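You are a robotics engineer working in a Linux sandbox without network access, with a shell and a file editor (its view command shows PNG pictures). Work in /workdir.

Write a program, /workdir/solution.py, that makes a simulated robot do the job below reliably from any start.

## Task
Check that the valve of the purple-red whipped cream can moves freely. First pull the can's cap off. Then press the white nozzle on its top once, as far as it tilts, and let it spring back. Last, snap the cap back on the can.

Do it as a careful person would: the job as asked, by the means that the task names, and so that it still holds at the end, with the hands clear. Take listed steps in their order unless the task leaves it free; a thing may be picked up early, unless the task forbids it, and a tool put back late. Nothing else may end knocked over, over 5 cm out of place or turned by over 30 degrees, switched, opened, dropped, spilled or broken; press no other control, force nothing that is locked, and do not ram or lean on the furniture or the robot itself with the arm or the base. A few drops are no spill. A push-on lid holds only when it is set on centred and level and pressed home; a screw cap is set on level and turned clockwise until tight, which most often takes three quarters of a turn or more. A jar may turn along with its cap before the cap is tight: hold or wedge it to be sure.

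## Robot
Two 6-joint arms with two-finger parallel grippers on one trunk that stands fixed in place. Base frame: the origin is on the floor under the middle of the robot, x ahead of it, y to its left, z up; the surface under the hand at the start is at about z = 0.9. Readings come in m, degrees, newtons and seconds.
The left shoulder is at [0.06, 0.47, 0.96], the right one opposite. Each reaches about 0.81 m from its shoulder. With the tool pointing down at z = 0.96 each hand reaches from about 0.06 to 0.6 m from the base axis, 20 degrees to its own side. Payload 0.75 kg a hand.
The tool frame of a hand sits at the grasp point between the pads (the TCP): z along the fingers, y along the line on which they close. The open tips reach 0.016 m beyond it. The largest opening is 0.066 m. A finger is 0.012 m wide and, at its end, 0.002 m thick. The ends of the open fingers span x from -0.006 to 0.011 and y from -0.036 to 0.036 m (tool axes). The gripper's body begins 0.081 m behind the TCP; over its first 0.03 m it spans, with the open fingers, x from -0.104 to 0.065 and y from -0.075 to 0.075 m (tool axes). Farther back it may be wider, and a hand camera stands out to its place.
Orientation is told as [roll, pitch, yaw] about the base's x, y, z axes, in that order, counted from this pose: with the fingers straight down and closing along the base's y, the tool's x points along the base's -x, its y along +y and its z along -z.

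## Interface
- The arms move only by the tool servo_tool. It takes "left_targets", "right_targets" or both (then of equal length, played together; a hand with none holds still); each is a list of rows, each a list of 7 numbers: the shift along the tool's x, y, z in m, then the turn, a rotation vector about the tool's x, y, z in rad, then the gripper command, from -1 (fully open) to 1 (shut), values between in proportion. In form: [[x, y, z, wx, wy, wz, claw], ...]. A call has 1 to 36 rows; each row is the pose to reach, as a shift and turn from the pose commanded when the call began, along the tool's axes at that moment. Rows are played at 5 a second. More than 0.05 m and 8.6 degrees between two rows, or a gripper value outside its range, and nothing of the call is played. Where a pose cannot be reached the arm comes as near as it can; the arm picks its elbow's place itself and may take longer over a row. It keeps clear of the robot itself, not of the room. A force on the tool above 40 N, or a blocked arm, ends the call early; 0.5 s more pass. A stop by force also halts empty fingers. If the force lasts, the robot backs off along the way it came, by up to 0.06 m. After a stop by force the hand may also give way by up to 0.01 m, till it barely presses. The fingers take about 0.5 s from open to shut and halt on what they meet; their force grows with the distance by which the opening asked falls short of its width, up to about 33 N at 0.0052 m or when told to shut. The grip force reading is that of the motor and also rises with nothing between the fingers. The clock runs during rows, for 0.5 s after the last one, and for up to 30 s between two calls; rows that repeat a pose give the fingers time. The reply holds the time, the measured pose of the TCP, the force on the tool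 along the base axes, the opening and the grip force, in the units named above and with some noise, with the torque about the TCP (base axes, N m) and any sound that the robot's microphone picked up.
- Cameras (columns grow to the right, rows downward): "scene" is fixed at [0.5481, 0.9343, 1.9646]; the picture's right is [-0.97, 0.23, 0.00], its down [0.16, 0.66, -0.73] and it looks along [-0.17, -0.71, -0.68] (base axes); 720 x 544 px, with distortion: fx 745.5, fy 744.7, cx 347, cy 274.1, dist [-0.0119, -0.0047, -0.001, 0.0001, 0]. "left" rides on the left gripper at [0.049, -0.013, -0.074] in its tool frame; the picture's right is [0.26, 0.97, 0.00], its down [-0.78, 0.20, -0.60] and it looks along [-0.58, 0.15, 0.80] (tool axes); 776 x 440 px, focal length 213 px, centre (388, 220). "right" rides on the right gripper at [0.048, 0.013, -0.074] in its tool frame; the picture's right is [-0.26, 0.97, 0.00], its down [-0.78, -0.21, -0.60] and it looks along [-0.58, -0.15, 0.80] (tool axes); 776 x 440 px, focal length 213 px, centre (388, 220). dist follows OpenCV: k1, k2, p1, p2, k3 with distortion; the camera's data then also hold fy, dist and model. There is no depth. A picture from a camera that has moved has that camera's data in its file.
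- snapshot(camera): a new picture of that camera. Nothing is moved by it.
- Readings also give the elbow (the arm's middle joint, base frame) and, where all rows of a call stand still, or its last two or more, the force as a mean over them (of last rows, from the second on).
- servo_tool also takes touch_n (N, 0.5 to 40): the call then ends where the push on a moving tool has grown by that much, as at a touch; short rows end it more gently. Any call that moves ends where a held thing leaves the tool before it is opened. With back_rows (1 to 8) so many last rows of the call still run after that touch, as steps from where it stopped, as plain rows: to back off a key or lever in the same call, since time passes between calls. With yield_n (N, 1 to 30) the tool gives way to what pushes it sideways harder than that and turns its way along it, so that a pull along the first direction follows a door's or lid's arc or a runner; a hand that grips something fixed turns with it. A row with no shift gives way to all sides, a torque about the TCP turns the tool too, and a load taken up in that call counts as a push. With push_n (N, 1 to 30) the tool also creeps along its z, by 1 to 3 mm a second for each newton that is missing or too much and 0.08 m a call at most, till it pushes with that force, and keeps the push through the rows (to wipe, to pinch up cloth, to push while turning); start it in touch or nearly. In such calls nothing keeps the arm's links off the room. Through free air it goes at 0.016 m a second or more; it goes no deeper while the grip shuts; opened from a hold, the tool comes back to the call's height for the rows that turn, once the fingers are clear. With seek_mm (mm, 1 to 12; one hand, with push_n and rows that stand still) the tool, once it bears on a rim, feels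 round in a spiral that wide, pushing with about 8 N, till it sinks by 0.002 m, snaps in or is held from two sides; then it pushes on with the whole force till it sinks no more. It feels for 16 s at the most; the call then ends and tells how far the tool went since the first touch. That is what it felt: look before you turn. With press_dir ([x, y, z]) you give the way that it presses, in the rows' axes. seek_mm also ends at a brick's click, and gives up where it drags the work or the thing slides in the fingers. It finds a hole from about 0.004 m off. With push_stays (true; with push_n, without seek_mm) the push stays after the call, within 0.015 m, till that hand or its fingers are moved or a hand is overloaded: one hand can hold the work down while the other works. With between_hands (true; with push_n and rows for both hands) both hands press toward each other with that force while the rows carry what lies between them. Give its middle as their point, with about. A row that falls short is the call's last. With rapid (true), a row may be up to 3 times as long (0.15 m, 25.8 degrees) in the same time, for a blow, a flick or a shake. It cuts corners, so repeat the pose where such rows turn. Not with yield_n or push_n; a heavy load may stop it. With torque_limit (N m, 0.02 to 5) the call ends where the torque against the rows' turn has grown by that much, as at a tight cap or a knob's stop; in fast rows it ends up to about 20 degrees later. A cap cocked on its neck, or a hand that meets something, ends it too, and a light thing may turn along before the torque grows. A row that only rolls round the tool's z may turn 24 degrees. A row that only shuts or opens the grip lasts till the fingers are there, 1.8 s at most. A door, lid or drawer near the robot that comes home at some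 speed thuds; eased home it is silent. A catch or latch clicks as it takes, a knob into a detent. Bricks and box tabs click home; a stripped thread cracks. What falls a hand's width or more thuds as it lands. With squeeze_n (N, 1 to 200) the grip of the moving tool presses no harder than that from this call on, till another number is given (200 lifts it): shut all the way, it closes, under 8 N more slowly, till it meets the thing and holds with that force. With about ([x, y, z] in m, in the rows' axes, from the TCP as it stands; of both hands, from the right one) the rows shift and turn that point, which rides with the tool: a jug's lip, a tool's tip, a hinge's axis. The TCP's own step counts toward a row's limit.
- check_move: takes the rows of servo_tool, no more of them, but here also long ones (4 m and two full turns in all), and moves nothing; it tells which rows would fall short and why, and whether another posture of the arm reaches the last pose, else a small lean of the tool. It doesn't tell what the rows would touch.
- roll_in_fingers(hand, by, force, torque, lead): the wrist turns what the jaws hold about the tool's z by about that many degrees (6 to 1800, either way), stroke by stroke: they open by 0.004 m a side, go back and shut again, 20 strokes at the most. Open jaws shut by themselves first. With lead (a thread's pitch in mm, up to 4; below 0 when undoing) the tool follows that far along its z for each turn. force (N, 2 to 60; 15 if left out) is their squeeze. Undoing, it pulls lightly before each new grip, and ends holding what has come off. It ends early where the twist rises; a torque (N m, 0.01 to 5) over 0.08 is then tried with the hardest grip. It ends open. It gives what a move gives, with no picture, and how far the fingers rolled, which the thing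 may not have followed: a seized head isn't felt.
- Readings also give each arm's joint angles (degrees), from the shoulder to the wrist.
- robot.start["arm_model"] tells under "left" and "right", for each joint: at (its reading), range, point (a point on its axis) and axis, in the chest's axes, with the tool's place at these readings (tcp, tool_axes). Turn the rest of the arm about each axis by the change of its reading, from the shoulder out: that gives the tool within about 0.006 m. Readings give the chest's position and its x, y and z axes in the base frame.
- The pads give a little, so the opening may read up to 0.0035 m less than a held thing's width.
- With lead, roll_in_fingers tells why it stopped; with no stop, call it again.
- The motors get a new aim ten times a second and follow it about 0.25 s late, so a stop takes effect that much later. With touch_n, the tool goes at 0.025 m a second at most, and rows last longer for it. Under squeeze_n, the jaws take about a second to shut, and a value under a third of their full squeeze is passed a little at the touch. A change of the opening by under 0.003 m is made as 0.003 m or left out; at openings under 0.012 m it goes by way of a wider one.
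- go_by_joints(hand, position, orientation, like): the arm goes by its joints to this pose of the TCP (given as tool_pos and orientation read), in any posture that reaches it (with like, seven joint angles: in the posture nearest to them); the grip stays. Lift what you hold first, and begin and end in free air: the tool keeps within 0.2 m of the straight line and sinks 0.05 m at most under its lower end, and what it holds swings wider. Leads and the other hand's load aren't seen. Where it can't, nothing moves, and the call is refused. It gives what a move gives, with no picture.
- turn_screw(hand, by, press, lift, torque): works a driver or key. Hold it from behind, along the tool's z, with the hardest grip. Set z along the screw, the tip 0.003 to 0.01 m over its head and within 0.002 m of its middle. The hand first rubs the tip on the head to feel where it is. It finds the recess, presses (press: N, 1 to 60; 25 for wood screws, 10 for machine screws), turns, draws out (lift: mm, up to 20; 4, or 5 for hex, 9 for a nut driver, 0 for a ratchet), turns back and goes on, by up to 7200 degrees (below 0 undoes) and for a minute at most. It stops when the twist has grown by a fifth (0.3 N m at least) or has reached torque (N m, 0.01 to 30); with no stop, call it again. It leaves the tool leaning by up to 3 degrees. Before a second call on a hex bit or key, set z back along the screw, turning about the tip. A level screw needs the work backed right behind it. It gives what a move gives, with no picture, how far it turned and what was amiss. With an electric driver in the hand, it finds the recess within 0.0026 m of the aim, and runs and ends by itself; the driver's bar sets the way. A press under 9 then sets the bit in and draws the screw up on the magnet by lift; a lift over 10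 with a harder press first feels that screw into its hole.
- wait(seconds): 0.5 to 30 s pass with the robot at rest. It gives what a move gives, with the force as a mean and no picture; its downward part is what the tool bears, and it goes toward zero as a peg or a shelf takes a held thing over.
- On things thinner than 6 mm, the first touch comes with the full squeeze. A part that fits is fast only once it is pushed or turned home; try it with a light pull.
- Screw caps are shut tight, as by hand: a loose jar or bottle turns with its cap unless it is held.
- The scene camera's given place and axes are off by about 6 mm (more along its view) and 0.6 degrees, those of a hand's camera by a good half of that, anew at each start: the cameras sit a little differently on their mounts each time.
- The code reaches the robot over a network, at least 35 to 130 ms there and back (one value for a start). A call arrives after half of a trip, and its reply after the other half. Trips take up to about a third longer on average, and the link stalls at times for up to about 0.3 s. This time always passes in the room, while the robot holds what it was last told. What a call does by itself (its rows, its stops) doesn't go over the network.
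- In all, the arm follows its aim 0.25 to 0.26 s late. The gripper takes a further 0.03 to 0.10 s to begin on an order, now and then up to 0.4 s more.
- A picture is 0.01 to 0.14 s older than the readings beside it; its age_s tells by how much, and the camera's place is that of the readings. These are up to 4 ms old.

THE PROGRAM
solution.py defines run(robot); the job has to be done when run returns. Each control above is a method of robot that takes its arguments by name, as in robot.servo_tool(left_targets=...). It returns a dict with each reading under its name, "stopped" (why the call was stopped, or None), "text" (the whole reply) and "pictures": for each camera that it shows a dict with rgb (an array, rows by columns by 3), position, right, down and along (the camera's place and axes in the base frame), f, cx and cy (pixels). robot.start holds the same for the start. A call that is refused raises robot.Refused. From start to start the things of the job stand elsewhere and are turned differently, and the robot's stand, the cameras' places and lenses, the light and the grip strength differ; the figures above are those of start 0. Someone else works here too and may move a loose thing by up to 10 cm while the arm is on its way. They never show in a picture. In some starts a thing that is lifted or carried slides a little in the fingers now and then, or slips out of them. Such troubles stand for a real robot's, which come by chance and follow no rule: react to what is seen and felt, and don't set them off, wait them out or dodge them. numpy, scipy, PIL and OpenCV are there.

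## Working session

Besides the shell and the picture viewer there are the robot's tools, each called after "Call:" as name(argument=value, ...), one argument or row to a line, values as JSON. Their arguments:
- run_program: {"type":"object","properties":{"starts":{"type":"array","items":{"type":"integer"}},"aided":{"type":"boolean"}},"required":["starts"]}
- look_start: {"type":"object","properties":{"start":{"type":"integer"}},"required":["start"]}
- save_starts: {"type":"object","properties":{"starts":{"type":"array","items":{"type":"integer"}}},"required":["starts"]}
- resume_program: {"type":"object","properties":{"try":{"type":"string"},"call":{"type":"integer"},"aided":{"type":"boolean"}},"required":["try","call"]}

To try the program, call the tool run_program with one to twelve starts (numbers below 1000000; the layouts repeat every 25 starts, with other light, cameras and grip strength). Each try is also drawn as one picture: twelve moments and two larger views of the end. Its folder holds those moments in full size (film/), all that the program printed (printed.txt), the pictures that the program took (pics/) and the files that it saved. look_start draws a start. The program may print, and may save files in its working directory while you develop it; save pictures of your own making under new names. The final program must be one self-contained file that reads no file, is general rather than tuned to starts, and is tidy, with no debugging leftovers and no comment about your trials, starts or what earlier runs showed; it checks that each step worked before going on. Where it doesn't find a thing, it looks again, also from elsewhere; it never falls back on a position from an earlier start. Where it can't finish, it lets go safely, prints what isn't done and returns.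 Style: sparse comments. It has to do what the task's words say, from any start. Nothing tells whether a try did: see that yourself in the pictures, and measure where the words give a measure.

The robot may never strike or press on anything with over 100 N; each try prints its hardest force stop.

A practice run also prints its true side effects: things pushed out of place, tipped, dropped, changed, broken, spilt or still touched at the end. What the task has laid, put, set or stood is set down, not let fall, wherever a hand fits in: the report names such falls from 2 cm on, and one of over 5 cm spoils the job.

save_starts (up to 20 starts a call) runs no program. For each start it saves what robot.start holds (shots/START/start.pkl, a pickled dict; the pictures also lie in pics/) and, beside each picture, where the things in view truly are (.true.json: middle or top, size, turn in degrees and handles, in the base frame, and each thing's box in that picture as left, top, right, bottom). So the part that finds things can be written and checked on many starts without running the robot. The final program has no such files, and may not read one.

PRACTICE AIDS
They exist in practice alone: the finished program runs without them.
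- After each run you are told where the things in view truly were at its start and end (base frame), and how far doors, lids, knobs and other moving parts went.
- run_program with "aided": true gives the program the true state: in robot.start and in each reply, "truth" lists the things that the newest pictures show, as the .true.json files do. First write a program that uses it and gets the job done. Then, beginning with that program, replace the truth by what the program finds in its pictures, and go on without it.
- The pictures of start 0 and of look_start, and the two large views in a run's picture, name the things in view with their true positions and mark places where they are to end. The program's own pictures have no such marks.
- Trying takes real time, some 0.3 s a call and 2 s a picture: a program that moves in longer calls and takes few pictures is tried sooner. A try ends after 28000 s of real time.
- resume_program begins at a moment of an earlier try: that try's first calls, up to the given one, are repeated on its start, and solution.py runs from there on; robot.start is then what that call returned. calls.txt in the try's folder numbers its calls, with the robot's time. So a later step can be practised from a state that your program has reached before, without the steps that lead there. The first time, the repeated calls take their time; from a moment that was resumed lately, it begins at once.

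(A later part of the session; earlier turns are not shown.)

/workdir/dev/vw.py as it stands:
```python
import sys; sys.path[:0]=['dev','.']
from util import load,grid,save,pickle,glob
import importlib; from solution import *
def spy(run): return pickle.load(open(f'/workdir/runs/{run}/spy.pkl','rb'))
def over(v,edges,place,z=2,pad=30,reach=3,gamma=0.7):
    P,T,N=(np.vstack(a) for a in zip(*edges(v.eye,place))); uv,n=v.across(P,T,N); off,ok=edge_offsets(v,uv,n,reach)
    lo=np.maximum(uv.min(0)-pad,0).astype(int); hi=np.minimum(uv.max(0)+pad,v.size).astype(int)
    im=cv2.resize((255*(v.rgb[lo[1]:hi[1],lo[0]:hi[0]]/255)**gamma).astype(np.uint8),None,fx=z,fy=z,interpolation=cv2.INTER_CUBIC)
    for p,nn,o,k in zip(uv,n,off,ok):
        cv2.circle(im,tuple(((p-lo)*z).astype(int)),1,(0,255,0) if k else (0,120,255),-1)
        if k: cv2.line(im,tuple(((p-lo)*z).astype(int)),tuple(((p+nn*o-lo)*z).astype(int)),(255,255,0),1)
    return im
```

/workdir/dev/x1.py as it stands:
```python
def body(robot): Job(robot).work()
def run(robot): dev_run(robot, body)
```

Call:
run_program(
  starts=[6,7,8,9,10,11,12,14,16,18,19,20],
  aided=true,
)

```text
start 6: the program ran to its end; ended at 107 s after 96 calls; force stops 1, the hardest at 40 N; side effects: none; picture: runs/023_start6/film.png
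truly, at the start (base frame, m): whipped cream can middle [0.448, 0.095, 0.984], turned -141.0 degrees; can cap middle [0.448, 0.095, 1.088], turned -141.0 degrees; stand mixer beater middle [0.67, -0.56, 1.031], turned to 0.0 degrees (shut 0.0, open 180.0); mixer bowl middle [0.67, -0.578, 1.016], turned -90.0 degrees
truly, at the end (base frame, m): whipped cream can middle [0.447, 0.095, 0.984], turned -140.0 degrees; can cap middle [0.447, 0.095, 1.088], turned -143.0 degrees; banana slice middle [0.685, -0.148, 0.937], turned 74.0 degrees; banana slice middle [0.697, -0.119, 0.934], turned -38.0 degrees; banana slice middle [0.717, -0.098, 0.931], turned -120.0 degrees; banana slice middle [0.716, -0.146, 0.931], turned 46.0 degrees; banana slice middle [0.716, -0.176, 0.939], turned -150.0 degrees; banana slice middle [0.751, -0.059, 0.936], turned 159.0 degrees; glass of banana pudding middle [0.765, 0.023, 0.98], turned -92.0 degrees; embossed plate middle [0.752, -0.124, 0.929], turned -78.0 degrees; banana slice middle [0.747, -0.171, 0.932], turned 129.0 degrees; banana slice middle [0.768, -0.118, 0.939], turned 99.0 degrees; banana slice middle [0.78, -0.054, 0.94], turned -10.0 degrees; banana slice middle [0.776, -0.084, 0.932], turned 74.0 degrees; banana slice middle [0.778, -0.116, 0.94], turned -81.0 degrees; banana slice middle [0.778, -0.148, 0.946], turned -93.0 degrees
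truly, parts that move: stand mixer beater turns from 0 (shut) to 180 (open) degrees: 0 at the start, 0 to 0 on the way, 0 at the end; cream nozzle turns from 0 (shut) to 14 (open) degrees: 0 at the start, 0 to 14 on the way, 0 at the end; valve stem turns from -14 (shut) to 14 (open) degrees: -0 at the start, -2.4 to 0.4 on the way, -0 at the end

start 7: the program ran to its end; ended at 161 s after 134 calls; force stops 0; side effects: none; picture: runs/023_start7/film.png
truly, at the start (base frame, m): whipped cream can middle [0.379, -0.115, 0.984], turned -12.0 degrees; can cap middle [0.379, -0.115, 1.088], turned -12.0 degrees; measuring jug middle [0.375, 0.69, 0.972], turned -80.0 degrees; kitchen scale tare button middle [0.498, 0.599, 0.919], slid to -0.0 (shut 0.0, open 0.002); kitchen scale middle [0.58, 0.66, 0.909], turned -86.0 degrees; stemless glass middle [0.67, 0.44, 0.96], turned -92.0 degrees
truly, at the end (base frame, m): whipped cream can middle [0.379, -0.115, 0.984], turned -12.0 degrees; can cap middle [0.379, -0.115, 1.088], turned -12.0 degrees; banana slice middle [0.685, -0.148, 0.937], turned 74.0 degrees; banana slice middle [0.697, -0.119, 0.934], turned -38.0 degrees; banana slice middle [0.717, -0.098, 0.931], turned -120.0 degrees; banana slice middle [0.716, -0.176, 0.939], turned -150.0 degrees; banana slice middle [0.716, -0.146, 0.931], turned 46.0 degrees; banana slice middle [0.747, -0.171, 0.932], turned 129.0 degrees; banana slice middle [0.751, -0.059, 0.936], turned 159.0 degrees; embossed plate middle [0.752, -0.124, 0.929], turned -78.0 degrees; banana slice middle [0.768, -0.118, 0.939], turned 99.0 degrees; glass of banana pudding middle [0.765, 0.023, 0.98], turned -92.0 degrees; banana slice middle [0.778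, -0.148, 0.946], turned -93.0 degrees; banana slice middle [0.778, -0.116, 0.94], turned -81.0 degrees; banana slice middle [0.776, -0.15, 0.939], turned -176.0 degrees; banana slice middle [0.776, -0.084, 0.932], turned 74.0 degrees
truly, parts that move: kitchen scale tare button slides from 0 (shut) to 2 (open) mm: -0 at the start, -0 to -0 on the way, -0 at the end

start 8: the program ran to its end; ended at 103 s after 96 calls; force stops 0; side effects: none; picture: runs/023_start8/film.png
truly, at the start (base frame, m): whipped cream can middle [0.477, 0.034, 0.984], turned 4.0 degrees; measuring jug middle [0.375, 0.74, 0.972], turned -80.0 degrees; kitchen scale tare button middle [0.498, 0.649, 0.919], slid to -0.0 (shut 0.0, open 0.002); stand mixer beater middle [0.67, -0.51, 1.031], turned to 0.0 degrees (shut 0.0, open 180.0); mixer bowl middle [0.67, -0.528, 1.016], turned -90.0 degrees; stemless glass middle [0.67, 0.49, 0.96], turned -92.0 degrees; kitchen scale middle [0.58, 0.71, 0.909], turned -86.0 degrees
truly, at the end (base frame, m): whipped cream can middle [0.476, 0.034, 0.984], turned 5.0 degrees; can cap middle [0.476, 0.034, 1.088], turned 4.0 degrees; banana slice middle [0.685, -0.098, 0.937], turned 74.0 degrees; banana slice middle [0.697, -0.069, 0.934], turned -38.0 degrees; banana slice middle [0.716, -0.126, 0.939], turned -150.0 degrees; banana slice middle [0.717, -0.048, 0.931], turned -120.0 degrees; banana slice middle [0.716, -0.096, 0.931], turned 46.0 degrees; vanilla wafer middle [0.763, 0.089, 1.009], turned -114.0 degrees; banana slice middle [0.747, -0.121, 0.932], turned 129.0 degrees; embossed plate middle [0.752, -0.074, 0.929], turned -78.0 degrees; banana slice middle [0.751, -0.009, 0.936], turned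 159.0 degrees; glass of banana pudding middle [0.765, 0.073, 0.98], turned -92.0 degrees; banana slice middle [0.768, -0.068, 0.939], turned 99.0 degrees; vanilla wafer middle [0.776, 0.091, 0.999], turned 62.0 degrees; banana slice middle [0.778, -0.098, 0.946], turned -93.0 degrees; banana slice middle [0.776, -0.1, 0.939], turned -176.0 degrees
truly, parts that move: kitchen scale tare button slides from 0 (shut) to 2 (open) mm: -0 at the start, -0 to -0 on the way, -0 at the end; stand mixer beater turns from 0 (shut) to 180 (open) degrees: 0 at the start, 0 to 0 on the way, 0 at the end; cream nozzle turns from 0 (shut) to 14 (open) degrees: -0 at the start, -0 to 14 on the way, 0 at the end; valve stem turns from -14 (shut) to 14 (open) degrees: 0 at the start, -0.6 to 3.6 on the way, -0 at the end

start 9: the program ran to its end; ended at 101 s after 93 calls; force stops 0; side effects: none; picture: runs/023_start9/film.png
truly, at the start (base frame, m): whipped cream can middle [0.471, -0.095, 0.984], turned 110.0 degrees; can cap middle [0.471, -0.095, 1.088], turned 110.0 degrees; measuring jug middle [0.375, 0.69, 0.972], turned -80.0 degrees; kitchen scale tare button middle [0.498, 0.599, 0.919], slid to -0.0 (shut 0.0, open 0.002); kitchen scale middle [0.58, 0.66, 0.909], turned -86.0 degrees; stemless glass middle [0.67, 0.44, 0.96], turned -92.0 degrees
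truly, at the end (base frame, m): whipped cream can middle [0.47, -0.095, 0.984], turned 110.0 degrees; can cap middle [0.47, -0.095, 1.088], turned 113.0 degrees; banana slice middle [0.685, -0.148, 0.937], turned 74.0 degrees; banana slice middle [0.697, -0.119, 0.934], turned -38.0 degrees; banana slice middle [0.717, -0.098, 0.931], turned -120.0 degrees; glass of banana pudding middle [0.765, 0.023, 0.98], turned -92.0 degrees; banana slice middle [0.716, -0.176, 0.939], turned -150.0 degrees; banana slice middle [0.751, -0.059, 0.936], turned 159.0 degrees; banana slice middle [0.716, -0.146, 0.931], turned 46.0 degrees; embossed plate middle [0.752, -0.124, 0.929], turned -78.0 degrees; banana slice middle [0.78, -0.054, 0.94], turned -10.0 degrees; banana slice middle [0.747, -0.171, 0.932], turned 129.0 degrees; banana slice middle [0.776, -0.084, 0.932], turned 74.0 degrees; banana slice middle [0.768, -0.118, 0.939], turned 99.0 degrees; banana slice middle [0.778, -0.116, 0.94], turned -81.0 degrees; banana slice middle [0.788, -0.116, 0.94], turned -81.0 degrees
truly, parts that move: kitchen scale tare button slides from 0 (shut) to 2 (open) mm: -0 at the start, -0 to -0 on the way, -0 at the end; cream nozzle turns from 0 (shut) to 14 (open) degrees: -0 at the start, -0 to 14 on the way, 0 at the end; valve stem turns from -14 (shut) to 14 (open) degrees: -0 at the start, -1.2 to 0.5 on the way, -0 at the end

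start 10: the program ran to its end; ended at 103 s after 93 calls; force stops 0; side effects: none; picture: runs/023_start10/film.png
truly, at the start (base frame, m): whipped cream can middle [0.376, -0.042, 0.984], turned -54.0 degrees; can cap middle [0.376, -0.042, 1.088], turned -54.0 degrees; measuring jug middle [0.325, 0.64, 0.972], turned -80.0 degrees; kitchen scale tare button middle [0.448, 0.549, 0.919], slid to -0.0 (shut 0.0, open 0.002); kitchen scale middle [0.53, 0.61, 0.909], turned -86.0 degrees; stemless glass middle [0.62, 0.39, 0.96], turned -92.0 degrees; banana slice middle [0.635, -0.198, 0.937], turned 74.0 degrees; banana slice middle [0.647, -0.169, 0.934], turned -38.0 degrees; top utensil unit drawer middle [0.473, 0.48, 0.78], slid to 0.0 (shut 0.0, open 0.475)
truly, at the end (base frame, m): whipped cream can middle [0.374, -0.043, 0.984], turned -55.0 degrees; can cap middle [0.374, -0.043, 1.088], turned -54.0 degrees; banana slice middle [0.635, -0.198, 0.937], turned 74.0 degrees; banana slice middle [0.647, -0.169, 0.934], turned -38.0 degrees; vanilla wafer middle [0.713, -0.011, 1.009], turned -114.0 degrees; banana slice middle [0.667, -0.148, 0.931], turned -120.0 degrees; banana slice middle [0.666, -0.226, 0.939], turned -150.0 degrees; banana slice middle [0.666, -0.196, 0.931], turned 46.0 degrees; glass of banana pudding middle [0.715, -0.027, 0.98], turned -92.0 degrees; banana slice middle [0.701, -0.109, 0.936], turned 159.0 degrees; banana slice middle [0.697, -0.221, 0.932], turned 129.0 degrees; embossed plate middle [0.702, -0.174, 0.929], turned -78.0 degrees; stemless glass middle [0.62, 0.39, 0.96], turned -92.0 degrees; serving spoon middle [0.706, 0.251, 0.913], turned -6.0 degrees
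truly, parts that move: kitchen scale tare button slides from 0 (shut) to 2 (open) mm: -0 at the start, -0 to -0 on the way, -0 at the end; top utensil unit drawer slides from 0 (shut) to 475 (open) mm: 0 at the start, 0 to 0 on the way, 0 at the end; cream nozzle turns from 0 (shut) to 14 (open) degrees: -0 at the start, -0 to 14 on the way, 0 at the end; valve stem turns from -14 (shut) to 14 (open) degrees: -0 at the start, -2.2 to 4 on the way, 0 at the end

start 11: the program ran to its end; ended at 104 s after 90 calls; force stops 0; side effects: none; picture: runs/023_start11/film.png
truly, at the start (base frame, m): whipped cream can middle [0.384, -0.029, 0.984], turned 55.0 degrees; can cap middle [0.384, -0.029, 1.088], turned 55.0 degrees; measuring jug middle [0.425, 0.74, 0.972], turned -80.0 degrees; kitchen scale tare button middle [0.548, 0.649, 0.919], slid to -0.0 (shut 0.0, open 0.002)
truly, at the end (base frame, m): whipped cream can middle [0.385, -0.03, 0.984], turned 55.0 degrees; can cap middle [0.385, -0.03, 1.089], turned 54.0 degrees; banana slice middle [0.735, -0.098, 0.937], turned 74.0 degrees
truly, parts that move: kitchen scale tare button slides from 0 (shut) to 2 (open) mm: -0 at the start, -0 to -0 on the way, -0 at the end; cream nozzle turns from 0 (shut) to 14 (open) degrees: -0 at the start, -0 to 14 on the way, -0 at the end; valve stem turns from -14 (shut) to 14 (open) degrees: -0 at the start, -0.4 to 2.5 on the way, -0 at the end

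start 12: the program ran to its end; ended at 106 s after 96 calls; force stops 0; side effects: none; picture: runs/023_start12/film.png
truly, at the start (base frame, m): whipped cream can middle [0.435, -0.062, 0.984], turned 47.0 degrees; can cap middle [0.435, -0.062, 1.088], turned 47.0 degrees; measuring jug middle [0.425, 0.54, 0.972], turned -80.0 degrees; kitchen scale tare button middle [0.548, 0.449, 0.919], slid to -0.0 (shut 0.0, open 0.002); kitchen scale middle [0.63, 0.51, 0.909], turned -86.0 degrees
truly, at the end (base frame, m): whipped cream can middle [0.433, -0.061, 0.984], turned 48.0 degrees; can cap middle [0.433, -0.061, 1.088], turned 52.0 degrees
truly, parts that move: kitchen scale tare button slides from 0 (shut) to 2 (open) mm: -0 at the start, -0 to -0 on the way, -0 at the end; cream nozzle turns from 0 (shut) to 14 (open) degrees: 0 at the start, 0 to 14 on the way, 0 at the end; valve stem turns from -14 (shut) to 14 (open) degrees: 0 at the start, 0 to 2.8 on the way, -0 at the end

start 14: the program ran to its end; ended at 104 s after 100 calls; force stops 0; side effects: none; picture: runs/023_start14/film.png
truly, at the start (base frame, m): whipped cream can middle [0.418, 0.043, 0.984], turned -92.0 degrees; can cap middle [0.418, 0.043, 1.088], turned -92.0 degrees; stand mixer beater middle [0.67, -0.61, 1.031], turned to 0.0 degrees (shut 0.0, open 180.0); mixer bowl middle [0.67, -0.628, 1.016], turned -90.0 degrees
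truly, at the end (base frame, m): whipped cream can middle [0.416, 0.044, 0.984], turned -91.0 degrees; can cap middle [0.416, 0.044, 1.088], turned -89.0 degrees; banana slice middle [0.685, -0.198, 0.937], turned 74.0 degrees; banana slice middle [0.697, -0.169, 0.934], turned -38.0 degrees; banana slice middle [0.717, -0.148, 0.931], turned -120.0 degrees; banana slice middle [0.716, -0.196, 0.931], turned 46.0 degrees; banana slice middle [0.716, -0.226, 0.939], turned -150.0 degrees; banana slice middle [0.751, -0.109, 0.936], turned 159.0 degrees; glass of banana pudding middle [0.765, -0.027, 0.98], turned -92.0 degrees; embossed plate middle [0.752, -0.174, 0.929], turned -78.0 degrees; banana slice middle [0.747, -0.221, 0.932], turned 129.0 degrees; banana slice middle [0.768, -0.168, 0.939], turned 99.0 degrees; banana slice middle [0.78, -0.104, 0.94], turned -10.0 degrees; banana slice middle [0.776, -0.134, 0.932], turned 74.0 degrees; banana slice middle [0.778, -0.166, 0.94], turned -81.0 degrees; stemless glass middle [0.67, 0.39, 0.96], turned -92.0 degrees
truly, parts that move: stand mixer beater turns from 0 (shut) to 180 (open) degrees: 0 at the start, 0 to 0 on the way, 0 at the end; cream nozzle turns from 0 (shut) to 14 (open) degrees: 0 at the start, 0 to 14 on the way, -0 at the end; valve stem turns from -14 (shut) to 14 (open) degrees: -0 at the start, -1.9 to 0.7 on the way, 0 at the end

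start 16: the program ran to its end; ended at 109 s after 97 calls; force stops 1, the hardest at 40 N; side effects: none; picture: runs/023_start16/film.png
truly, at the start (base frame, m): whipped cream can middle [0.403, -0.002, 0.984], turned 60.0 degrees; can cap middle [0.403, -0.002, 1.088], turned 60.0 degrees; measuring jug middle [0.375, 0.64, 0.972], turned -80.0 degrees; kitchen scale tare button middle [0.498, 0.549, 0.919], slid to -0.0 (shut 0.0, open 0.002); kitchen scale middle [0.58, 0.61, 0.909], turned -86.0 degrees; stemless glass middle [0.67, 0.39, 0.96], turned -92.0 degrees
truly, at the end (base frame, m): whipped cream can middle [0.402, -0.002, 0.984], turned 59.0 degrees; can cap middle [0.402, -0.002, 1.088], turned 59.0 degrees; banana slice middle [0.685, -0.198, 0.937], turned 74.0 degrees; banana slice middle [0.717, -0.148, 0.931], turned -120.0 degrees; banana slice middle [0.751, -0.109, 0.936], turned 159.0 degrees; embossed plate middle [0.752, -0.174, 0.929], turned -78.0 degrees; glass of banana pudding middle [0.765, -0.027, 0.98], turned -92.0 degrees; banana slice middle [0.768, -0.168, 0.939], turned 99.0 degrees; banana slice middle [0.776, -0.134, 0.932], turned 74.0 degrees; banana slice middle [0.778, -0.166, 0.94], turned -81.0 degrees; banana slice middle [0.78, -0.104, 0.94], turned -10.0 degrees; banana slice middle [0.778, -0.198, 0.946], turned -93.0 degrees; banana slice middle [0.776, -0.2, 0.939], turned -176.0 degrees; banana slice middle [0.775, -0.2, 0.931], turned 101.0 degrees
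truly, parts that move: kitchen scale tare button slides from 0 (shut) to 2 (open) mm: -0 at the start, -0 to -0 on the way, -0 at the end; cream nozzle turns from 0 (shut) to 14 (open) degrees: 0 at the start, 0 to 14 on the way, -0 at the end; valve stem turns from -14 (shut) to 14 (open) degrees: -0 at the start, -1.8 to 0.3 on the way, 0 at the end

start 18: the program ran to its end; ended at 95 s after 88 calls; force stops 0; side effects: none; picture: runs/023_start18/film.png
truly, at the start (base frame, m): whipped cream can middle [0.299, -0.117, 0.984], turned -4.0 degrees; can cap middle [0.299, -0.117, 1.088], turned -4.0 degrees; measuring jug middle [0.325, 0.74, 0.972], turned -80.0 degrees; kitchen scale tare button middle [0.448, 0.649, 0.919], slid to -0.0 (shut 0.0, open 0.002); stemless glass middle [0.62, 0.49, 0.96], turned -92.0 degrees; stand mixer beater middle [0.62, -0.51, 1.031], turned to 0.0 degrees (shut 0.0, open 180.0); kitchen scale middle [0.53, 0.71, 0.909], turned -86.0 degrees; mixer bowl middle [0.62, -0.528, 1.016], turned -90.0 degrees
truly, at the end (base frame, m): whipped cream can middle [0.3, -0.117, 0.984], turned -4.0 degrees; can cap middle [0.3, -0.117, 1.088], turned -4.0 degrees; banana slice middle [0.635, -0.098, 0.937], turned 74.0 degrees; banana slice middle [0.647, -0.069, 0.934], turned -38.0 degrees; banana slice middle [0.667, -0.048, 0.931], turned -120.0 degrees; vanilla wafer middle [0.693, 0.059, 1.007], turned -62.0 degrees
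truly, parts that move: kitchen scale tare button slides from 0 (shut) to 2 (open) mm: -0 at the start, -0 to -0 on the way, -0 at the end; stand mixer beater turns from 0 (shut) to 180 (open) degrees: 0 at the start, 0 to 0 on the way, 0 at the end; cream nozzle turns from 0 (shut) to 14 (open) degrees: 0 at the start, 0 to 14 on the way, 0 at the end; valve stem turns from -14 (shut) to 14 (open) degrees: -0 at the start, -1.1 to 1.6 on the way, 0 at the end

start 19: the program ran to its end; ended at 162 s after 166 calls; force stops 1, the hardest at 40 N; side effects: none; picture: runs/023_start19/film.png
truly, at the start (base frame, m): whipped cream can middle [0.422, 0.001, 0.984], turned 31.0 degrees; can cap middle [0.422, 0.001, 1.088], turned 31.0 degrees; stemless glass middle [0.62, 0.59, 0.96], turned -92.0 degrees; measuring jug middle [0.325, 0.84, 0.972], turned -80.0 degrees
truly, at the end (base frame, m): whipped cream can middle [0.421, 0.002, 0.984], turned 31.0 degrees; can cap middle [0.421, 0.002, 1.088], turned 20.0 degrees; banana slice middle [0.635, 0.002, 0.937], turned 74.0 degrees; banana slice middle [0.647, 0.031, 0.934], turned -38.0 degrees; banana slice middle [0.666, -0.026, 0.939], turned -150.0 degrees; banana slice middle [0.667, 0.052, 0.931], turned -120.0 degrees; banana slice middle [0.666, 0.004, 0.931], turned 46.0 degrees; vanilla wafer middle [0.713, 0.189, 1.009], turned -114.0 degrees; vanilla wafer middle [0.717, 0.16, 1.005], turned -92.0 degrees; banana slice middle [0.701, 0.091, 0.936], turned 159.0 degrees; banana slice middle [0.697, -0.021, 0.932], turned 129.0 degrees; glass of banana pudding middle [0.715, 0.173, 0.98], turned -92.0 degrees; embossed plate middle [0.702, 0.026, 0.929], turned -78.0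 degrees; banana slice middle [0.718, 0.032, 0.939], turned 99.0 degrees; stand mixer beater middle [0.62, -0.41, 1.031], turned to 0.0 degrees (shut 0.0, open 180.0); banana slice middle [0.726, 0.066, 0.932], turned 74.0 degrees
truly, parts that move: stand mixer beater turns from 0 (shut) to 180 (open) degrees: 0 at the start, 0 to 0 on the way, 0 at the end; cream nozzle turns from 0 (shut) to 14 (open) degrees: 0 at the start, 0 to 14 on the way, -0 at the end; valve stem turns from -14 (shut) to 14 (open) degrees: 0 at the start, -0.9 to 1.2 on the way, -0 at the end

start 20: the program ran to its end; ended at 100 s after 88 calls; force stops 0; side effects: none; picture: runs/023_start20/film.png
truly, at the start (base frame, m): whipped cream can middle [0.517, 0.003, 0.984], turned -93.0 degrees; can cap middle [0.517, 0.003, 1.088], turned -93.0 degrees; stand mixer beater middle [0.67, -0.51, 1.031], turned to 0.0 degrees (shut 0.0, open 180.0); mixer bowl middle [0.67, -0.528, 1.016], turned -90.0 degrees
truly, at the end (base frame, m): whipped cream can middle [0.515, 0.004, 0.984], turned -91.0 degrees; can cap middle [0.515, 0.004, 1.088], turned -93.0 degrees; banana slice middle [0.685, -0.098, 0.937], turned 74.0 degrees; banana slice middle [0.697, -0.069, 0.934], turned -38.0 degrees; banana slice middle [0.716, -0.126, 0.939], turned -150.0 degrees; banana slice middle [0.716, -0.096, 0.931], turned 46.0 degrees; banana slice middle [0.717, -0.048, 0.931], turned -120.0 degrees; banana slice middle [0.747, -0.121, 0.932], turned 129.0 degrees; embossed plate middle [0.752, -0.074, 0.929], turned -78.0 degrees; banana slice middle [0.751, -0.009, 0.936], turned 159.0 degrees; banana slice middle [0.768, -0.068, 0.939], turned 99.0 degrees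; banana slice middle [0.778, -0.098, 0.946], turned -93.0 degrees; banana slice middle [0.776, -0.1, 0.939], turned -176.0 degrees; banana slice middle [0.775, -0.1, 0.931], turned 101.0 degrees; banana slice middle [0.777, -0.13, 0.934], turned -65.0 degrees; banana slice middle [0.778, -0.066, 0.94], turned -81.0 degrees
truly, parts that move: stand mixer beater turns from 0 (shut) to 180 (open) degrees: 0 at the start, 0 to 0 on the way, 0 at the end; cream nozzle turns from 0 (shut) to 14 (open) degrees: -0 at the start, -0 to 14 on the way, 0 at the end; valve stem turns from -14 (shut) to 14 (open) degrees: -0 at the start, -1.1 to 2.4 on the way, 0 at the end
```

```bash
cd /workdir && python3 dev/sm.py 023
```

```text
   6 grips=[65.0, 34.5] tug=2 click=[5] steps=11 Fmax=32 push=3 op=34.5 miss=[0.3 1.  1.  1.3] heard=[pop, click, snap] slid=[1 1]
        #67 press_nozzle/tilt_nozzle l t=71.8 p=[ 470.5  110.9 1103. ] F=[5 0 1] op=34.5 can=[447  95 984]/1/-140.0 cap=[ 469  104 1111]/16/-160.0 noz=3.1,0.4  stopped in row 3 (right hand): the force on the 
   7 grips=[] tug=0 click=[] steps=0 Fmax=0 push=0 heard=[]
           NOTE uncap Trouble('the can has been moved')
           NOTE uncap Trouble('the can has been moved')
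           NOTE uncap Trouble('the can has been moved')
           NOTE uncap Trouble('the can has been moved')
           NOTE uncap Trouble('the can has been moved')
           NOTE uncap Trouble('the can has been moved')
        <run_path>.Trouble: the can has been moved
   8 grips=[64.4, 35.0] tug=1 click=[4] steps=10 Fmax=31 push=4 op=35.0 miss=[0.7 0.8 0.7 0.6 0.4] heard=[pop, click, snap] slid=[0 0]
   9 grips=[64.4, 33.6] tug=2 click=[2] steps=7 Fmax=22 push=3 op=33.6 miss=[1.  0.5 0.9 0.3] heard=[pop, click, snap] slid=[0 0]
  10 grips=[64.7, 33.4] tug=2 click=[5] steps=12 Fmax=36 push=3 op=33.3 miss=[0.8 1.1 1.1 0.6] heard=[pop, click, snap] slid=[0 1]
  11 grips=[64.6, 34.0] tug=1 click=[3] steps=8 Fmax=32 push=3 op=33.7 miss=[0.7 0.5 0.3 0.6] heard=[pop, click, snap, pop] slid=[0 0 1]
  12 grips=[64.4, 34.3] tug=3 click=[4] steps=10 Fmax=30 push=4 op=33.5 miss=[0.8 0.1 0.1 0.2 0.5] heard=[pop, click, snap] slid=[1 1]
  14 grips=[65.1, 34.0] tug=1 click=[5] steps=12 Fmax=34 push=3 op=33.7 miss=[0.4 0.9 0.9 1.3] heard=[pop, click, snap] slid=[1 1]
  16 grips=[64.4, 33.8] tug=1 click=[4] steps=10 Fmax=35 push=3 op=33.6 miss=[0.3 0.1 0.1 0.6] heard=[pop, click, snap] slid=[1 1]
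        #70 press_nozzle/tilt_nozzle l t=74.1 p=[ 397.  -21. 1102.] F=[-4  2  0] op=33.6 can=[402  -1 984]/1/59.0 cap=[ 394  -24 1110]/15/93.0 noz=3.7,-1.8  stopped in row 3 (left hand): the force on the tool
  18 grips=[64.4, 34.8] tug=2 click=[3] steps=8 Fmax=28 push=3 op=34.8 miss=[0.9 0.8 0.3 0.6] heard=[pop, click, snap] slid=[1 1]
  19 grips=[64.9, 35.0] tug=1 click=[4] steps=10 Fmax=23 push=23 op=33.7 miss=[1.1 0.7 0.4 0.9 0.7 0.5 0.7 0.6 0.2 0.3 0.3 1.9 1.6 1.8 1.7 1.7 1.3 0.7 0.3 0.7 0.7 1.2 0.9 0.6] heard=[pop, click, snap] slid=[1 1 1 1 0 1 1 1 0]
           NOTE snap_cap Trouble("the cap doesn't snap on")
        #118 attempt/snap_cap l t=112.3 p=[ 416.1    4.9 1083.1] F=[-3  3 -2] op=33.7 can=[421   2 984]/0/31.0 cap=[ 421    1 1089]/1/22.0 noz=0.0,-0.0  stopped in row 2 (left hand): the force on the tool pas
           NOTE snap_cap Trouble("the cap doesn't snap on")
           NOTE snap_cap Trouble("the cap doesn't snap on")
  20 grips=[64.6, 34.8] tug=1 click=[4] steps=10 Fmax=34 push=4 op=34.8 miss=[0.9 0.8 0.8 0.9 0.7] heard=[pop, click, snap] slid=[0 0]
```

```bash
cd /workdir && ls && ls runs | tail -30 && wc -l src/*.py dev/x1.py dev/harness.py && cat mk.sh && cat src/a_see.py
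```

```text
dev
mk.sh
pics
runs
shots
solution.py
src
start0
017_start23
018_start15
018_start23
019_start15
019_start23
020_start0
020_start1
020_start17
020_start2
020_start22
020_start3
020_start4
020_start5
021_start22
022_start0
022_start1
022_start22
022_start3
023_start10
023_start11
023_start12
023_start14
023_start16
023_start18
023_start19
023_start20
023_start6
023_start7
023_start8
023_start9
  318 src/a_see.py
  225 src/b_arm.py
  376 src/c_job.py
    2 dev/x1.py
   65 dev/harness.py
  986 total
#!/bin/bash
cd /workdir; cat src/a_see.py src/b_arm.py src/c_job.py > solution.py
[ -n "$1" ] && cat dev/harness.py dev/$1.py >> solution.py
python3 -c "import ast;ast.parse(open('solution.py').read())"
"""Pull the cap off the whipped cream can, tilt its nozzle once, and snap the cap back on."""
from collections import namedtuple
from itertools import permutations, product

import cv2
import numpy as np
from scipy.ndimage import map_coordinates
from scipy.optimize import least_squares
from scipy.spatial.transform import Rotation

UP = np.array([0.0, 0.0, 1.0])
HAND_DOWN = np.diag([-1.0, 1.0, -1.0])
COUNTER = 0.9
SEAT = 0.1645
FINGERTIP = np.array([0.0035, 0, 0.016])
PAD = np.array([0.002, 0, 0.007])

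# Profiles as (radius, height), with heights counted from where the cap's rim sits.
BODY = np.array([(32.5, -160), (32.5, -34.5), (31.6, -26.5), (30.1, -19.5), (27.1, -12.5), (24.4, -8)]) / 1000
CAP = np.array([(17.2, 0), (15.1, 36), (14.1, 40.2), (12.8, 42), (6, 42.5), (0.5, 42.7)]) / 1000
# The pale labels, in degrees round the can from the side that the nozzle is pressed toward.
LABELS = ((105, 169), (211, 331))

Place = namedtuple("Place", "seat axis")
Shape = namedtuple("Shape", "probes edges")


class Trouble(Exception):
    pass


class Stopped(Trouble):
    pass


class Dropped(Trouble):
    pass


def unit(v):
    return v / np.linalg.norm(v, axis=-1, keepdims=True)


def wrap(degrees):
    return (degrees + 180) % 360 - 180


def heading(degrees):
    angle = np.radians(degrees)
    return np.stack([np.cos(angle), np.sin(angle), 0 * angle], -1)


def bearing(v):
    return np.degrees(np.arctan2(v[1], v[0]))


def swing(a, b):
    """The shortest rotation that takes direction a to direction b."""
    normal = np.cross(a, b)
    sine = np.linalg.norm(normal)
    return Rotation.from_rotvec(normal * np.arctan2(sine, a @ b) / max(sine, 1e-9)).as_matrix()


def pointing(azimuth, dip, roll=0.0):
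    upright = Rotation.from_euler("yz", [dip - 90, azimuth], degrees=True).as_matrix()
    return upright @ HAND_DOWN @ Rotation.from_euler("z", roll, degrees=True).as_matrix()


class View:
    def __init__(self, picture):
        u, _, v = np.linalg.svd(np.array([picture[key] for key in ("right", "down", "along")], float))
        self.axes, self.eye = u @ v, np.array(picture["position"])
        self.focal = np.array([picture["f"], picture.get("fy", picture["f"])])
        self.centre = np.array([picture["cx"], picture["cy"]])
        self.dist = np.array(picture.get("dist", np.zeros(5)), float)
        self.rgb = np.asarray(picture["rgb"]).astype(np.float32)
        self.size = np.array(self.rgb.shape[1::-1])
        r, g, b = cv2.split(cv2.GaussianBlur(self.rgb, (0, 0), 0.8))
        hue = (b - g) / (np.abs(r - g) + 6)
        strength = np.clip(((r - g) / (r + g + 12) - 0.04) / 0.18, 0, 1)
        self.red = strength * np.clip(hue / 0.16 + 1, 0, 1) * (hue < 0.9)

    def project(self, points):
        local = (points - self.eye) @ self.axes.T
        xy = local[..., :2] / np.maximum(local[..., 2:], 1e-3)
        if self.dist.any():
            k1, k2, p1, p2, k3 = self.dist
            xy = np.clip(xy, -1.5, 1.5)
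            rr = (xy * xy).sum(-1, keepdims=True)
            xy = xy * (1 + rr * (k1 + rr * (k2 + rr * k3)) + 2 * xy @ [[p2], [p1]]) + rr * [p2, p1]
        return xy * self.focal + self.centre

    def inside(self, pixels):
        return ((pixels > 4) & (pixels < self.size - 4)).all(-1)

    def across(self, points, tangents, normals):
        """Pixels of points on an edge, and the outward direction across the edge there."""
        pixels = self.project(points)
        out = unit(self.project(points + 1e-4 * unit(tangents)) - pixels + 1e-9)[:, ::-1] * [1, -1]
        facing = ((self.project(points + 1e-4 * normals) - pixels) * out).sum(1)
        return pixels, out * np.where(facing < 0, -1, 1)[:, None]


def sample(image, pixels):
    if image.ndim == 3:
        return np.stack([sample(image[..., i], pixels) for i in range(3)], -1)
    return map_coordinates(image, [pixels[..., 1] - 0.5, pixels[..., 0] - 0.5], order=1, mode="nearest")


def lattice(span, step):
    span, step = np.broadcast_to(span, 3), np.broadcast_to(step, 3)
    ticks = [np.arange(-(s // d), s // d + 1) * d for s, d in zip(span, step)]
    return np.stack(np.meshgrid(*ticks), -1).reshape(-1, 3)


def finger_edges(opening):
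    """Points, tangents and outward normals of the fingers' outline, in tool axes."""
    edges = []
    for side in (1, -1):
        for start, along, normal, length, count in (
            ((-0.005, 0, 0), (-0.38, 0.11 * side, -1), (-1, 0, 0), 0.04, 12),
            ((0.005, 0.0003 * side, 0), (0.19, 0.44 * side, -1), (0, side, 0), 0.034, 12),
            ((-0.006, 0, 0), (1, 0, 0), (0, 0, 1), 0.009, 4),
        ):
            tip = FINGERTIP + [0, side * opening / 2, 0] + start
            edges += [(tip + d * np.array(along), along, normal) for d in np.linspace(0.003, length, count)]
    return np.array(edges, float).transpose(1, 0, 2)


def mount_error(shots):
    """How far a hand camera sits from its given place, in its own axes, by the outline of the fingers."""
    best = np.zeros(3)
    for span, step, blur in ((0.0121, 0.001, 1.8), (0.00101, 0.00025, 0.7)):
        shifts = best + lattice(np.array([1, 1, 2]) * span, np.array([1, 1, 2]) * step)
        score = -0.05 * ((shifts / [0.01, 0.01, 0.02]) ** 2).sum(1)
        for view, position, rotation, opening in shots:
            points, tangents, normals = finger_edges(opening) @ rotation.T
            out = view.across(points + position, tangents, normals)[1] * blur
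            grey = cv2.GaussianBlur(np.sqrt(view.rgb.mean(2)), (0, 0), blur / 2)
            pixels = view.project(points + position - (shifts @ view.axes)[:, None])
            rise = sample(grey, pixels + out) - sample(grey, pixels - out)
            score += np.sqrt(np.maximum(rise, -0.4 * rise)).mean(1)
        best = shifts[np.argmax(score)]
    return best


def stations(profile, count):
    """Radius, height and outward normal at points spread along a profile."""
    at = (np.arange(count) + 0.5) / count * (len(profile) - 1)
    i = at.astype(int)
    along = profile[i + 1] - profile[i]
    return np.c_[profile[i] + along * (at - i)[:, None], unit(along)[:, ::-1] * [1, -1]]


def facing(eye, place):
    """The eye's distance from the axis and height along it, and the directions toward it and to the side."""
    height = (eye - place.seat) @ place.axis
    toward = eye - place.seat - np.multiply.outer(height, place.axis)
    return np.linalg.norm(toward, axis=-1), height, unit(toward), np.cross(place.axis, unit(toward))


def flanks(eye, place, profile, count):
    distance, height, toward, side = facing(eye, place)
    r, z, nr, nz = np.tile(stations(profile, count), (2, 1)).T
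    angle = np.arccos(np.clip((nr * r + nz * (z - height)) / (nr * distance), -1, 1)) * np.repeat([1, -1], count)
    out = np.outer(np.cos(angle), toward) + np.outer(np.sin(angle), side)
    points = place.seat + out * r[:, None] + np.outer(z, place.axis)
    normals = out * nr[:, None] + np.outer(nz, place.axis)
    return points, np.cross(normals, points - eye), normals


def hoop(eye, place, ring, sign, count):
    toward, side = facing(eye, place)[2:]
    angle = np.radians(np.linspace(-60, 60, count))
    out = np.outer(np.cos(angle), toward) + np.outer(np.sin(angle), side)
    points = place.seat + out * ring[0] + place.axis * ring[1]
    return points, np.cross(place.axis, out), np.tile(sign * place.axis, (count, 1))


def crown(eye, place, profile, count):
    toward, side = facing(eye, place)[2:]
    sight = unit(place.seat + place.axis * profile[-1, 1] - eye)
    angle = np.radians(np.linspace(-60, 60, count))
    normals = np.outer(np.cos(angle), np.cross(side, sight)) + np.outer(np.sin(angle), side)
    r, z = stations(profile, 24)[:, :2].T
    for _ in range(2):
        out = unit(normals - np.outer(normals @ place.axis, place.axis) - 1e-6 * toward)
        rays = place.seat + out[:, None] * r[:, None] + np.outer(z, place.axis) - eye
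        rays = rays[np.arange(count), np.argmax((rays * normals[:, None]).sum(2) / (rays @ sight), 1)]
        normals = unit(normals - unit(rays) * (normals * unit(rays)).sum(1)[:, None])
    return eye + rays, np.cross(normals, rays), normals


def body_edges(eye, place):
    return [flanks(eye, place, BODY[:2], 30), flanks(eye, place, BODY[1:], 20), hoop(eye, place, BODY[-1], 1, 30)]


def cap_edges(eye, place):
    return [flanks(eye, place, CAP[:2], 20), crown(eye, place, CAP[1:], 14), hoop(eye, place, CAP[0], -1, 20)]


def can_edges(eye, place):
    return body_edges(eye, place) + cap_edges(eye, place)


def edge_offsets(view, pixels, out, reach):
    """How far outward of each pixel the red ends, and how clear that edge is."""
    steps = np.arange(-reach - 3, reach + 3.1, 0.5)
    line = pixels[:, None] + out[:, None] * steps[:, None]
    colour = sum(sample(view.rgb, line + a * (out[:, ::-1] * [1, -1])[:, None]) for a in (-1, 0, 1)) / 3
    red = sample(view.red, line)
    jump = np.linalg.norm(colour[:, 7:-5] + colour[:, 8:-4] - colour[:, 5:-7] - colour[:, 4:-8], axis=2) / 2
    drop = np.maximum(red[:, :-12], red[:, 3:-9]) - np.maximum(red[:, 12:], red[:, 10:-2])
    steps = steps[6:-6]
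    score = np.sqrt(jump) * np.clip(drop + (0.5 if reach < 5 else 0.2), 0, 1) * (1 - 0.4 * (steps / reach) ** 2)
    rows = np.arange(len(pixels))[:, None]
    peak = np.clip(np.argmax(score, 1), 1, len(steps) - 2)
    for _ in range(3):
        peak = np.clip(peak + np.argmax(jump[rows, peak[:, None] + [-1, 0, 1]], 1) - 1, 1, len(steps) - 2)
    a, b, c = jump[rows, peak[:, None] + [-1, 0, 1]].T
    offsets = steps[peak] + 0.25 * np.clip((c - a) / np.maximum(2 * b - a - c, 1e-3), -1, 1)
    found = (score.max(1) > 1) & (b > 8) & (b >= a) & (b >= c) & view.inside(pixels + out * offsets[:, None])
    return offsets, found * np.sqrt(np.minimum(b / 50, 1))


def fit(view, edges, guess, lean):
    """The place whose outline best matches the picture, and the share of that outline that is matched."""
    place = guess
    prior = np.diag(1 / np.array([0.02, 0.02, 0.02, lean, lean]) ** 2)
    for reach in (10, 6, 4, 3, 3):
        points, tangents, normals = (np.vstack(part) for part in zip(*edges(view.eye, place)))
        pixels, out = view.across(points, tangents, normals)
        offsets, found = edge_offsets(view, pixels, out, reach)
        hinges = np.array(facing(view.eye, place)[2:])
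        moves = [*np.eye(3), *(np.cross(hinge, points - place.seat) for hinge in hinges)]
        slopes = np.stack([((view.project(points + 1e-5 * m) - pixels) * out).sum(1) / 1e-5 for m in moves], 1)
        back = np.r_[guess.seat - place.seat, hinges @ np.cross(place.axis, guess.axis)]
        change = np.zeros(5)
        for width in np.geomspace(reach, max(reach / 5, 0.5), 6):
            weighted = slopes.T * found / (1 + ((offsets - slopes @ change) / width) ** 2) ** 2
            change = np.linalg.solve(weighted @ slopes + prior, weighted @ offsets + prior @ back)
        place = Place(place.seat + change[:3], unit(place.axis + np.cross(change[3:] @ hinges, place.axis)))
    matched = found / (1 + (offsets - slopes @ change) ** 4)
    return place, matched.sum() / max(view.inside(pixels).sum(), len(pixels) / 3)


def patch(profile, count, weight, angles=(-55, -25, 0, 25, 55), margin=0.0):
    """Probes (toward the eye, sideways, up, weight) at these angles round a profile."""
    r, z = stations(profile, count)[:, :2].T + [[margin], [0]]
    share = np.full(count, weight / count / len(angles))
    return np.vstack([np.c_[r * x, r * y, z, share] for x, y, _ in heading(np.array(angles))])


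def border(profile, count, weight):
    return np.vstack([patch(profile, count, weight * share, (-77, 77), margin)
                      for margin, share in ((-0.0025, 1), (0.0025, -0.5), (0.007, -0.5))])


SHOULDER = np.vstack([(BODY[0, 0], -0.058), BODY[2:-1]])
BODY_PROBES = np.vstack([patch(SHOULDER, 6, 0.4), border(SHOULDER, 6, 0.35), border(BODY[:2], 8, 0.25),
                         patch(np.array([BODY[-1], CAP[0]]), 1, -0.2)])
CAP_PROBES = np.vstack([patch(CAP[:2], 5, 0.5), border(CAP[:3], 6, 0.5), patch(CAP[-3:] + [0, 0.006], 2, -0.2)])
CAPPED_CAN = Shape(np.vstack([BODY_PROBES * [1, 1, 1, 0.65], CAP_PROBES * [1, 1, 1, 0.35]]), can_edges)
OPEN_CAN = Shape(BODY_PROBES, body_edges)
LONE_CAP = Shape(CAP_PROBES, cap_edges)


def search(view, probes, guess, span, leans=(0,)):
    """The place within span of the guess where the picture's red best fills the probes, and its score."""
    red = np.pad(cv2.GaussianBlur(view.red, (0, 0), 1.0), 1)
    core = probes[probes[:, 3] > 0, 2][:5]
    found = []

    def redness(points):
        pixels = np.clip(view.project(points) + 1, 0, view.size + 1).astype(int)
        return red[pixels[..., 1], pixels[..., 0]]

    for lean in leans:
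        seat, reach = guess.seat, np.array(span)
        axis = unit(guess.axis + np.radians(lean) * facing(view.eye, guess)[3])
        for step in (0.006, 0.003, 0.0015):
            seats = seat + lattice(reach, step)
            likely = sum(redness(seats + axis * z) for z in core) + 0.05 * np.cos(np.arange(len(seats)))
            seats = seats[np.argsort(-likely)[:6000]]
            toward, side = facing(view.eye, Place(seats, axis))[2:]
            frames = np.stack([toward, side, np.broadcast_to(axis, side.shape)], 1)
            score = redness(seats[:, None] + probes[:, :3] @ frames) @ probes[:, 3]
            score -= 0.02 * (((seats - guess.seat) / np.maximum(span, 0.02)) ** 2).sum(1)
            seat, reach = seats[np.argmax(score)], np.minimum(reach, 2.01 * step)
        found.append((Place(seat, axis), score.max()))
    return max(found, key=lambda pair: pair[1])


def locate(view, shape, guess, span, leans=(0,), lean=0.015):
    """Where a shape stands near the guess, or None."""
    rough, score = search(view, shape.probes, guess, span, leans)
    # Glossy flanks look pale, so the red alone makes the can seem farther away than it is.
    starts = [Place(rough.seat + (view.eye - rough.seat) * nearer, rough.axis) for nearer in (0, 0.05, 0.1)]
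    place, match = max((fit(view, shape.edges, start, lean) for start in [*starts, guess]), key=lambda pair: pair[1])
    return place if match > (0.35 if score > 0.4 else 0.6) else None


def label_turn(sightings):
    """The bearing of the side that the nozzle is to be pressed toward, read from the labels."""
    angles = np.arange(0, 360, 3.0)
    pale = np.zeros(len(angles))
    for view, place in sightings:
        out = heading(angles) @ swing(UP, place.axis).T
        points = place.seat + out * BODY[0, 0] + np.linspace(-0.118, -0.064, 10)[:, None, None] * place.axis
        pixels = view.project(points)
        seen = view.inside(pixels) * np.clip(out @ facing(view.eye, place)[2] - 0.35, 0, 0.3)
        red = sample(view.red, pixels)
        pale += (seen * ((1 - red) * np.clip(sample(view.rgb[..., 1], pixels) / 40 - 1, 0, 1) - red)).sum(0)
    label = sum((angles > low) & (angles < high) for low, high in LABELS) * 2 - 1
    score = np.array([pale @ np.roll(label, i) for i in range(len(angles))])
    weights = np.exp(score - score.max())
    best = angles[np.argmax(score)]
    return bearing((weights * (np.abs(wrap(angles - best)) < 30)) @ heading(angles))
```

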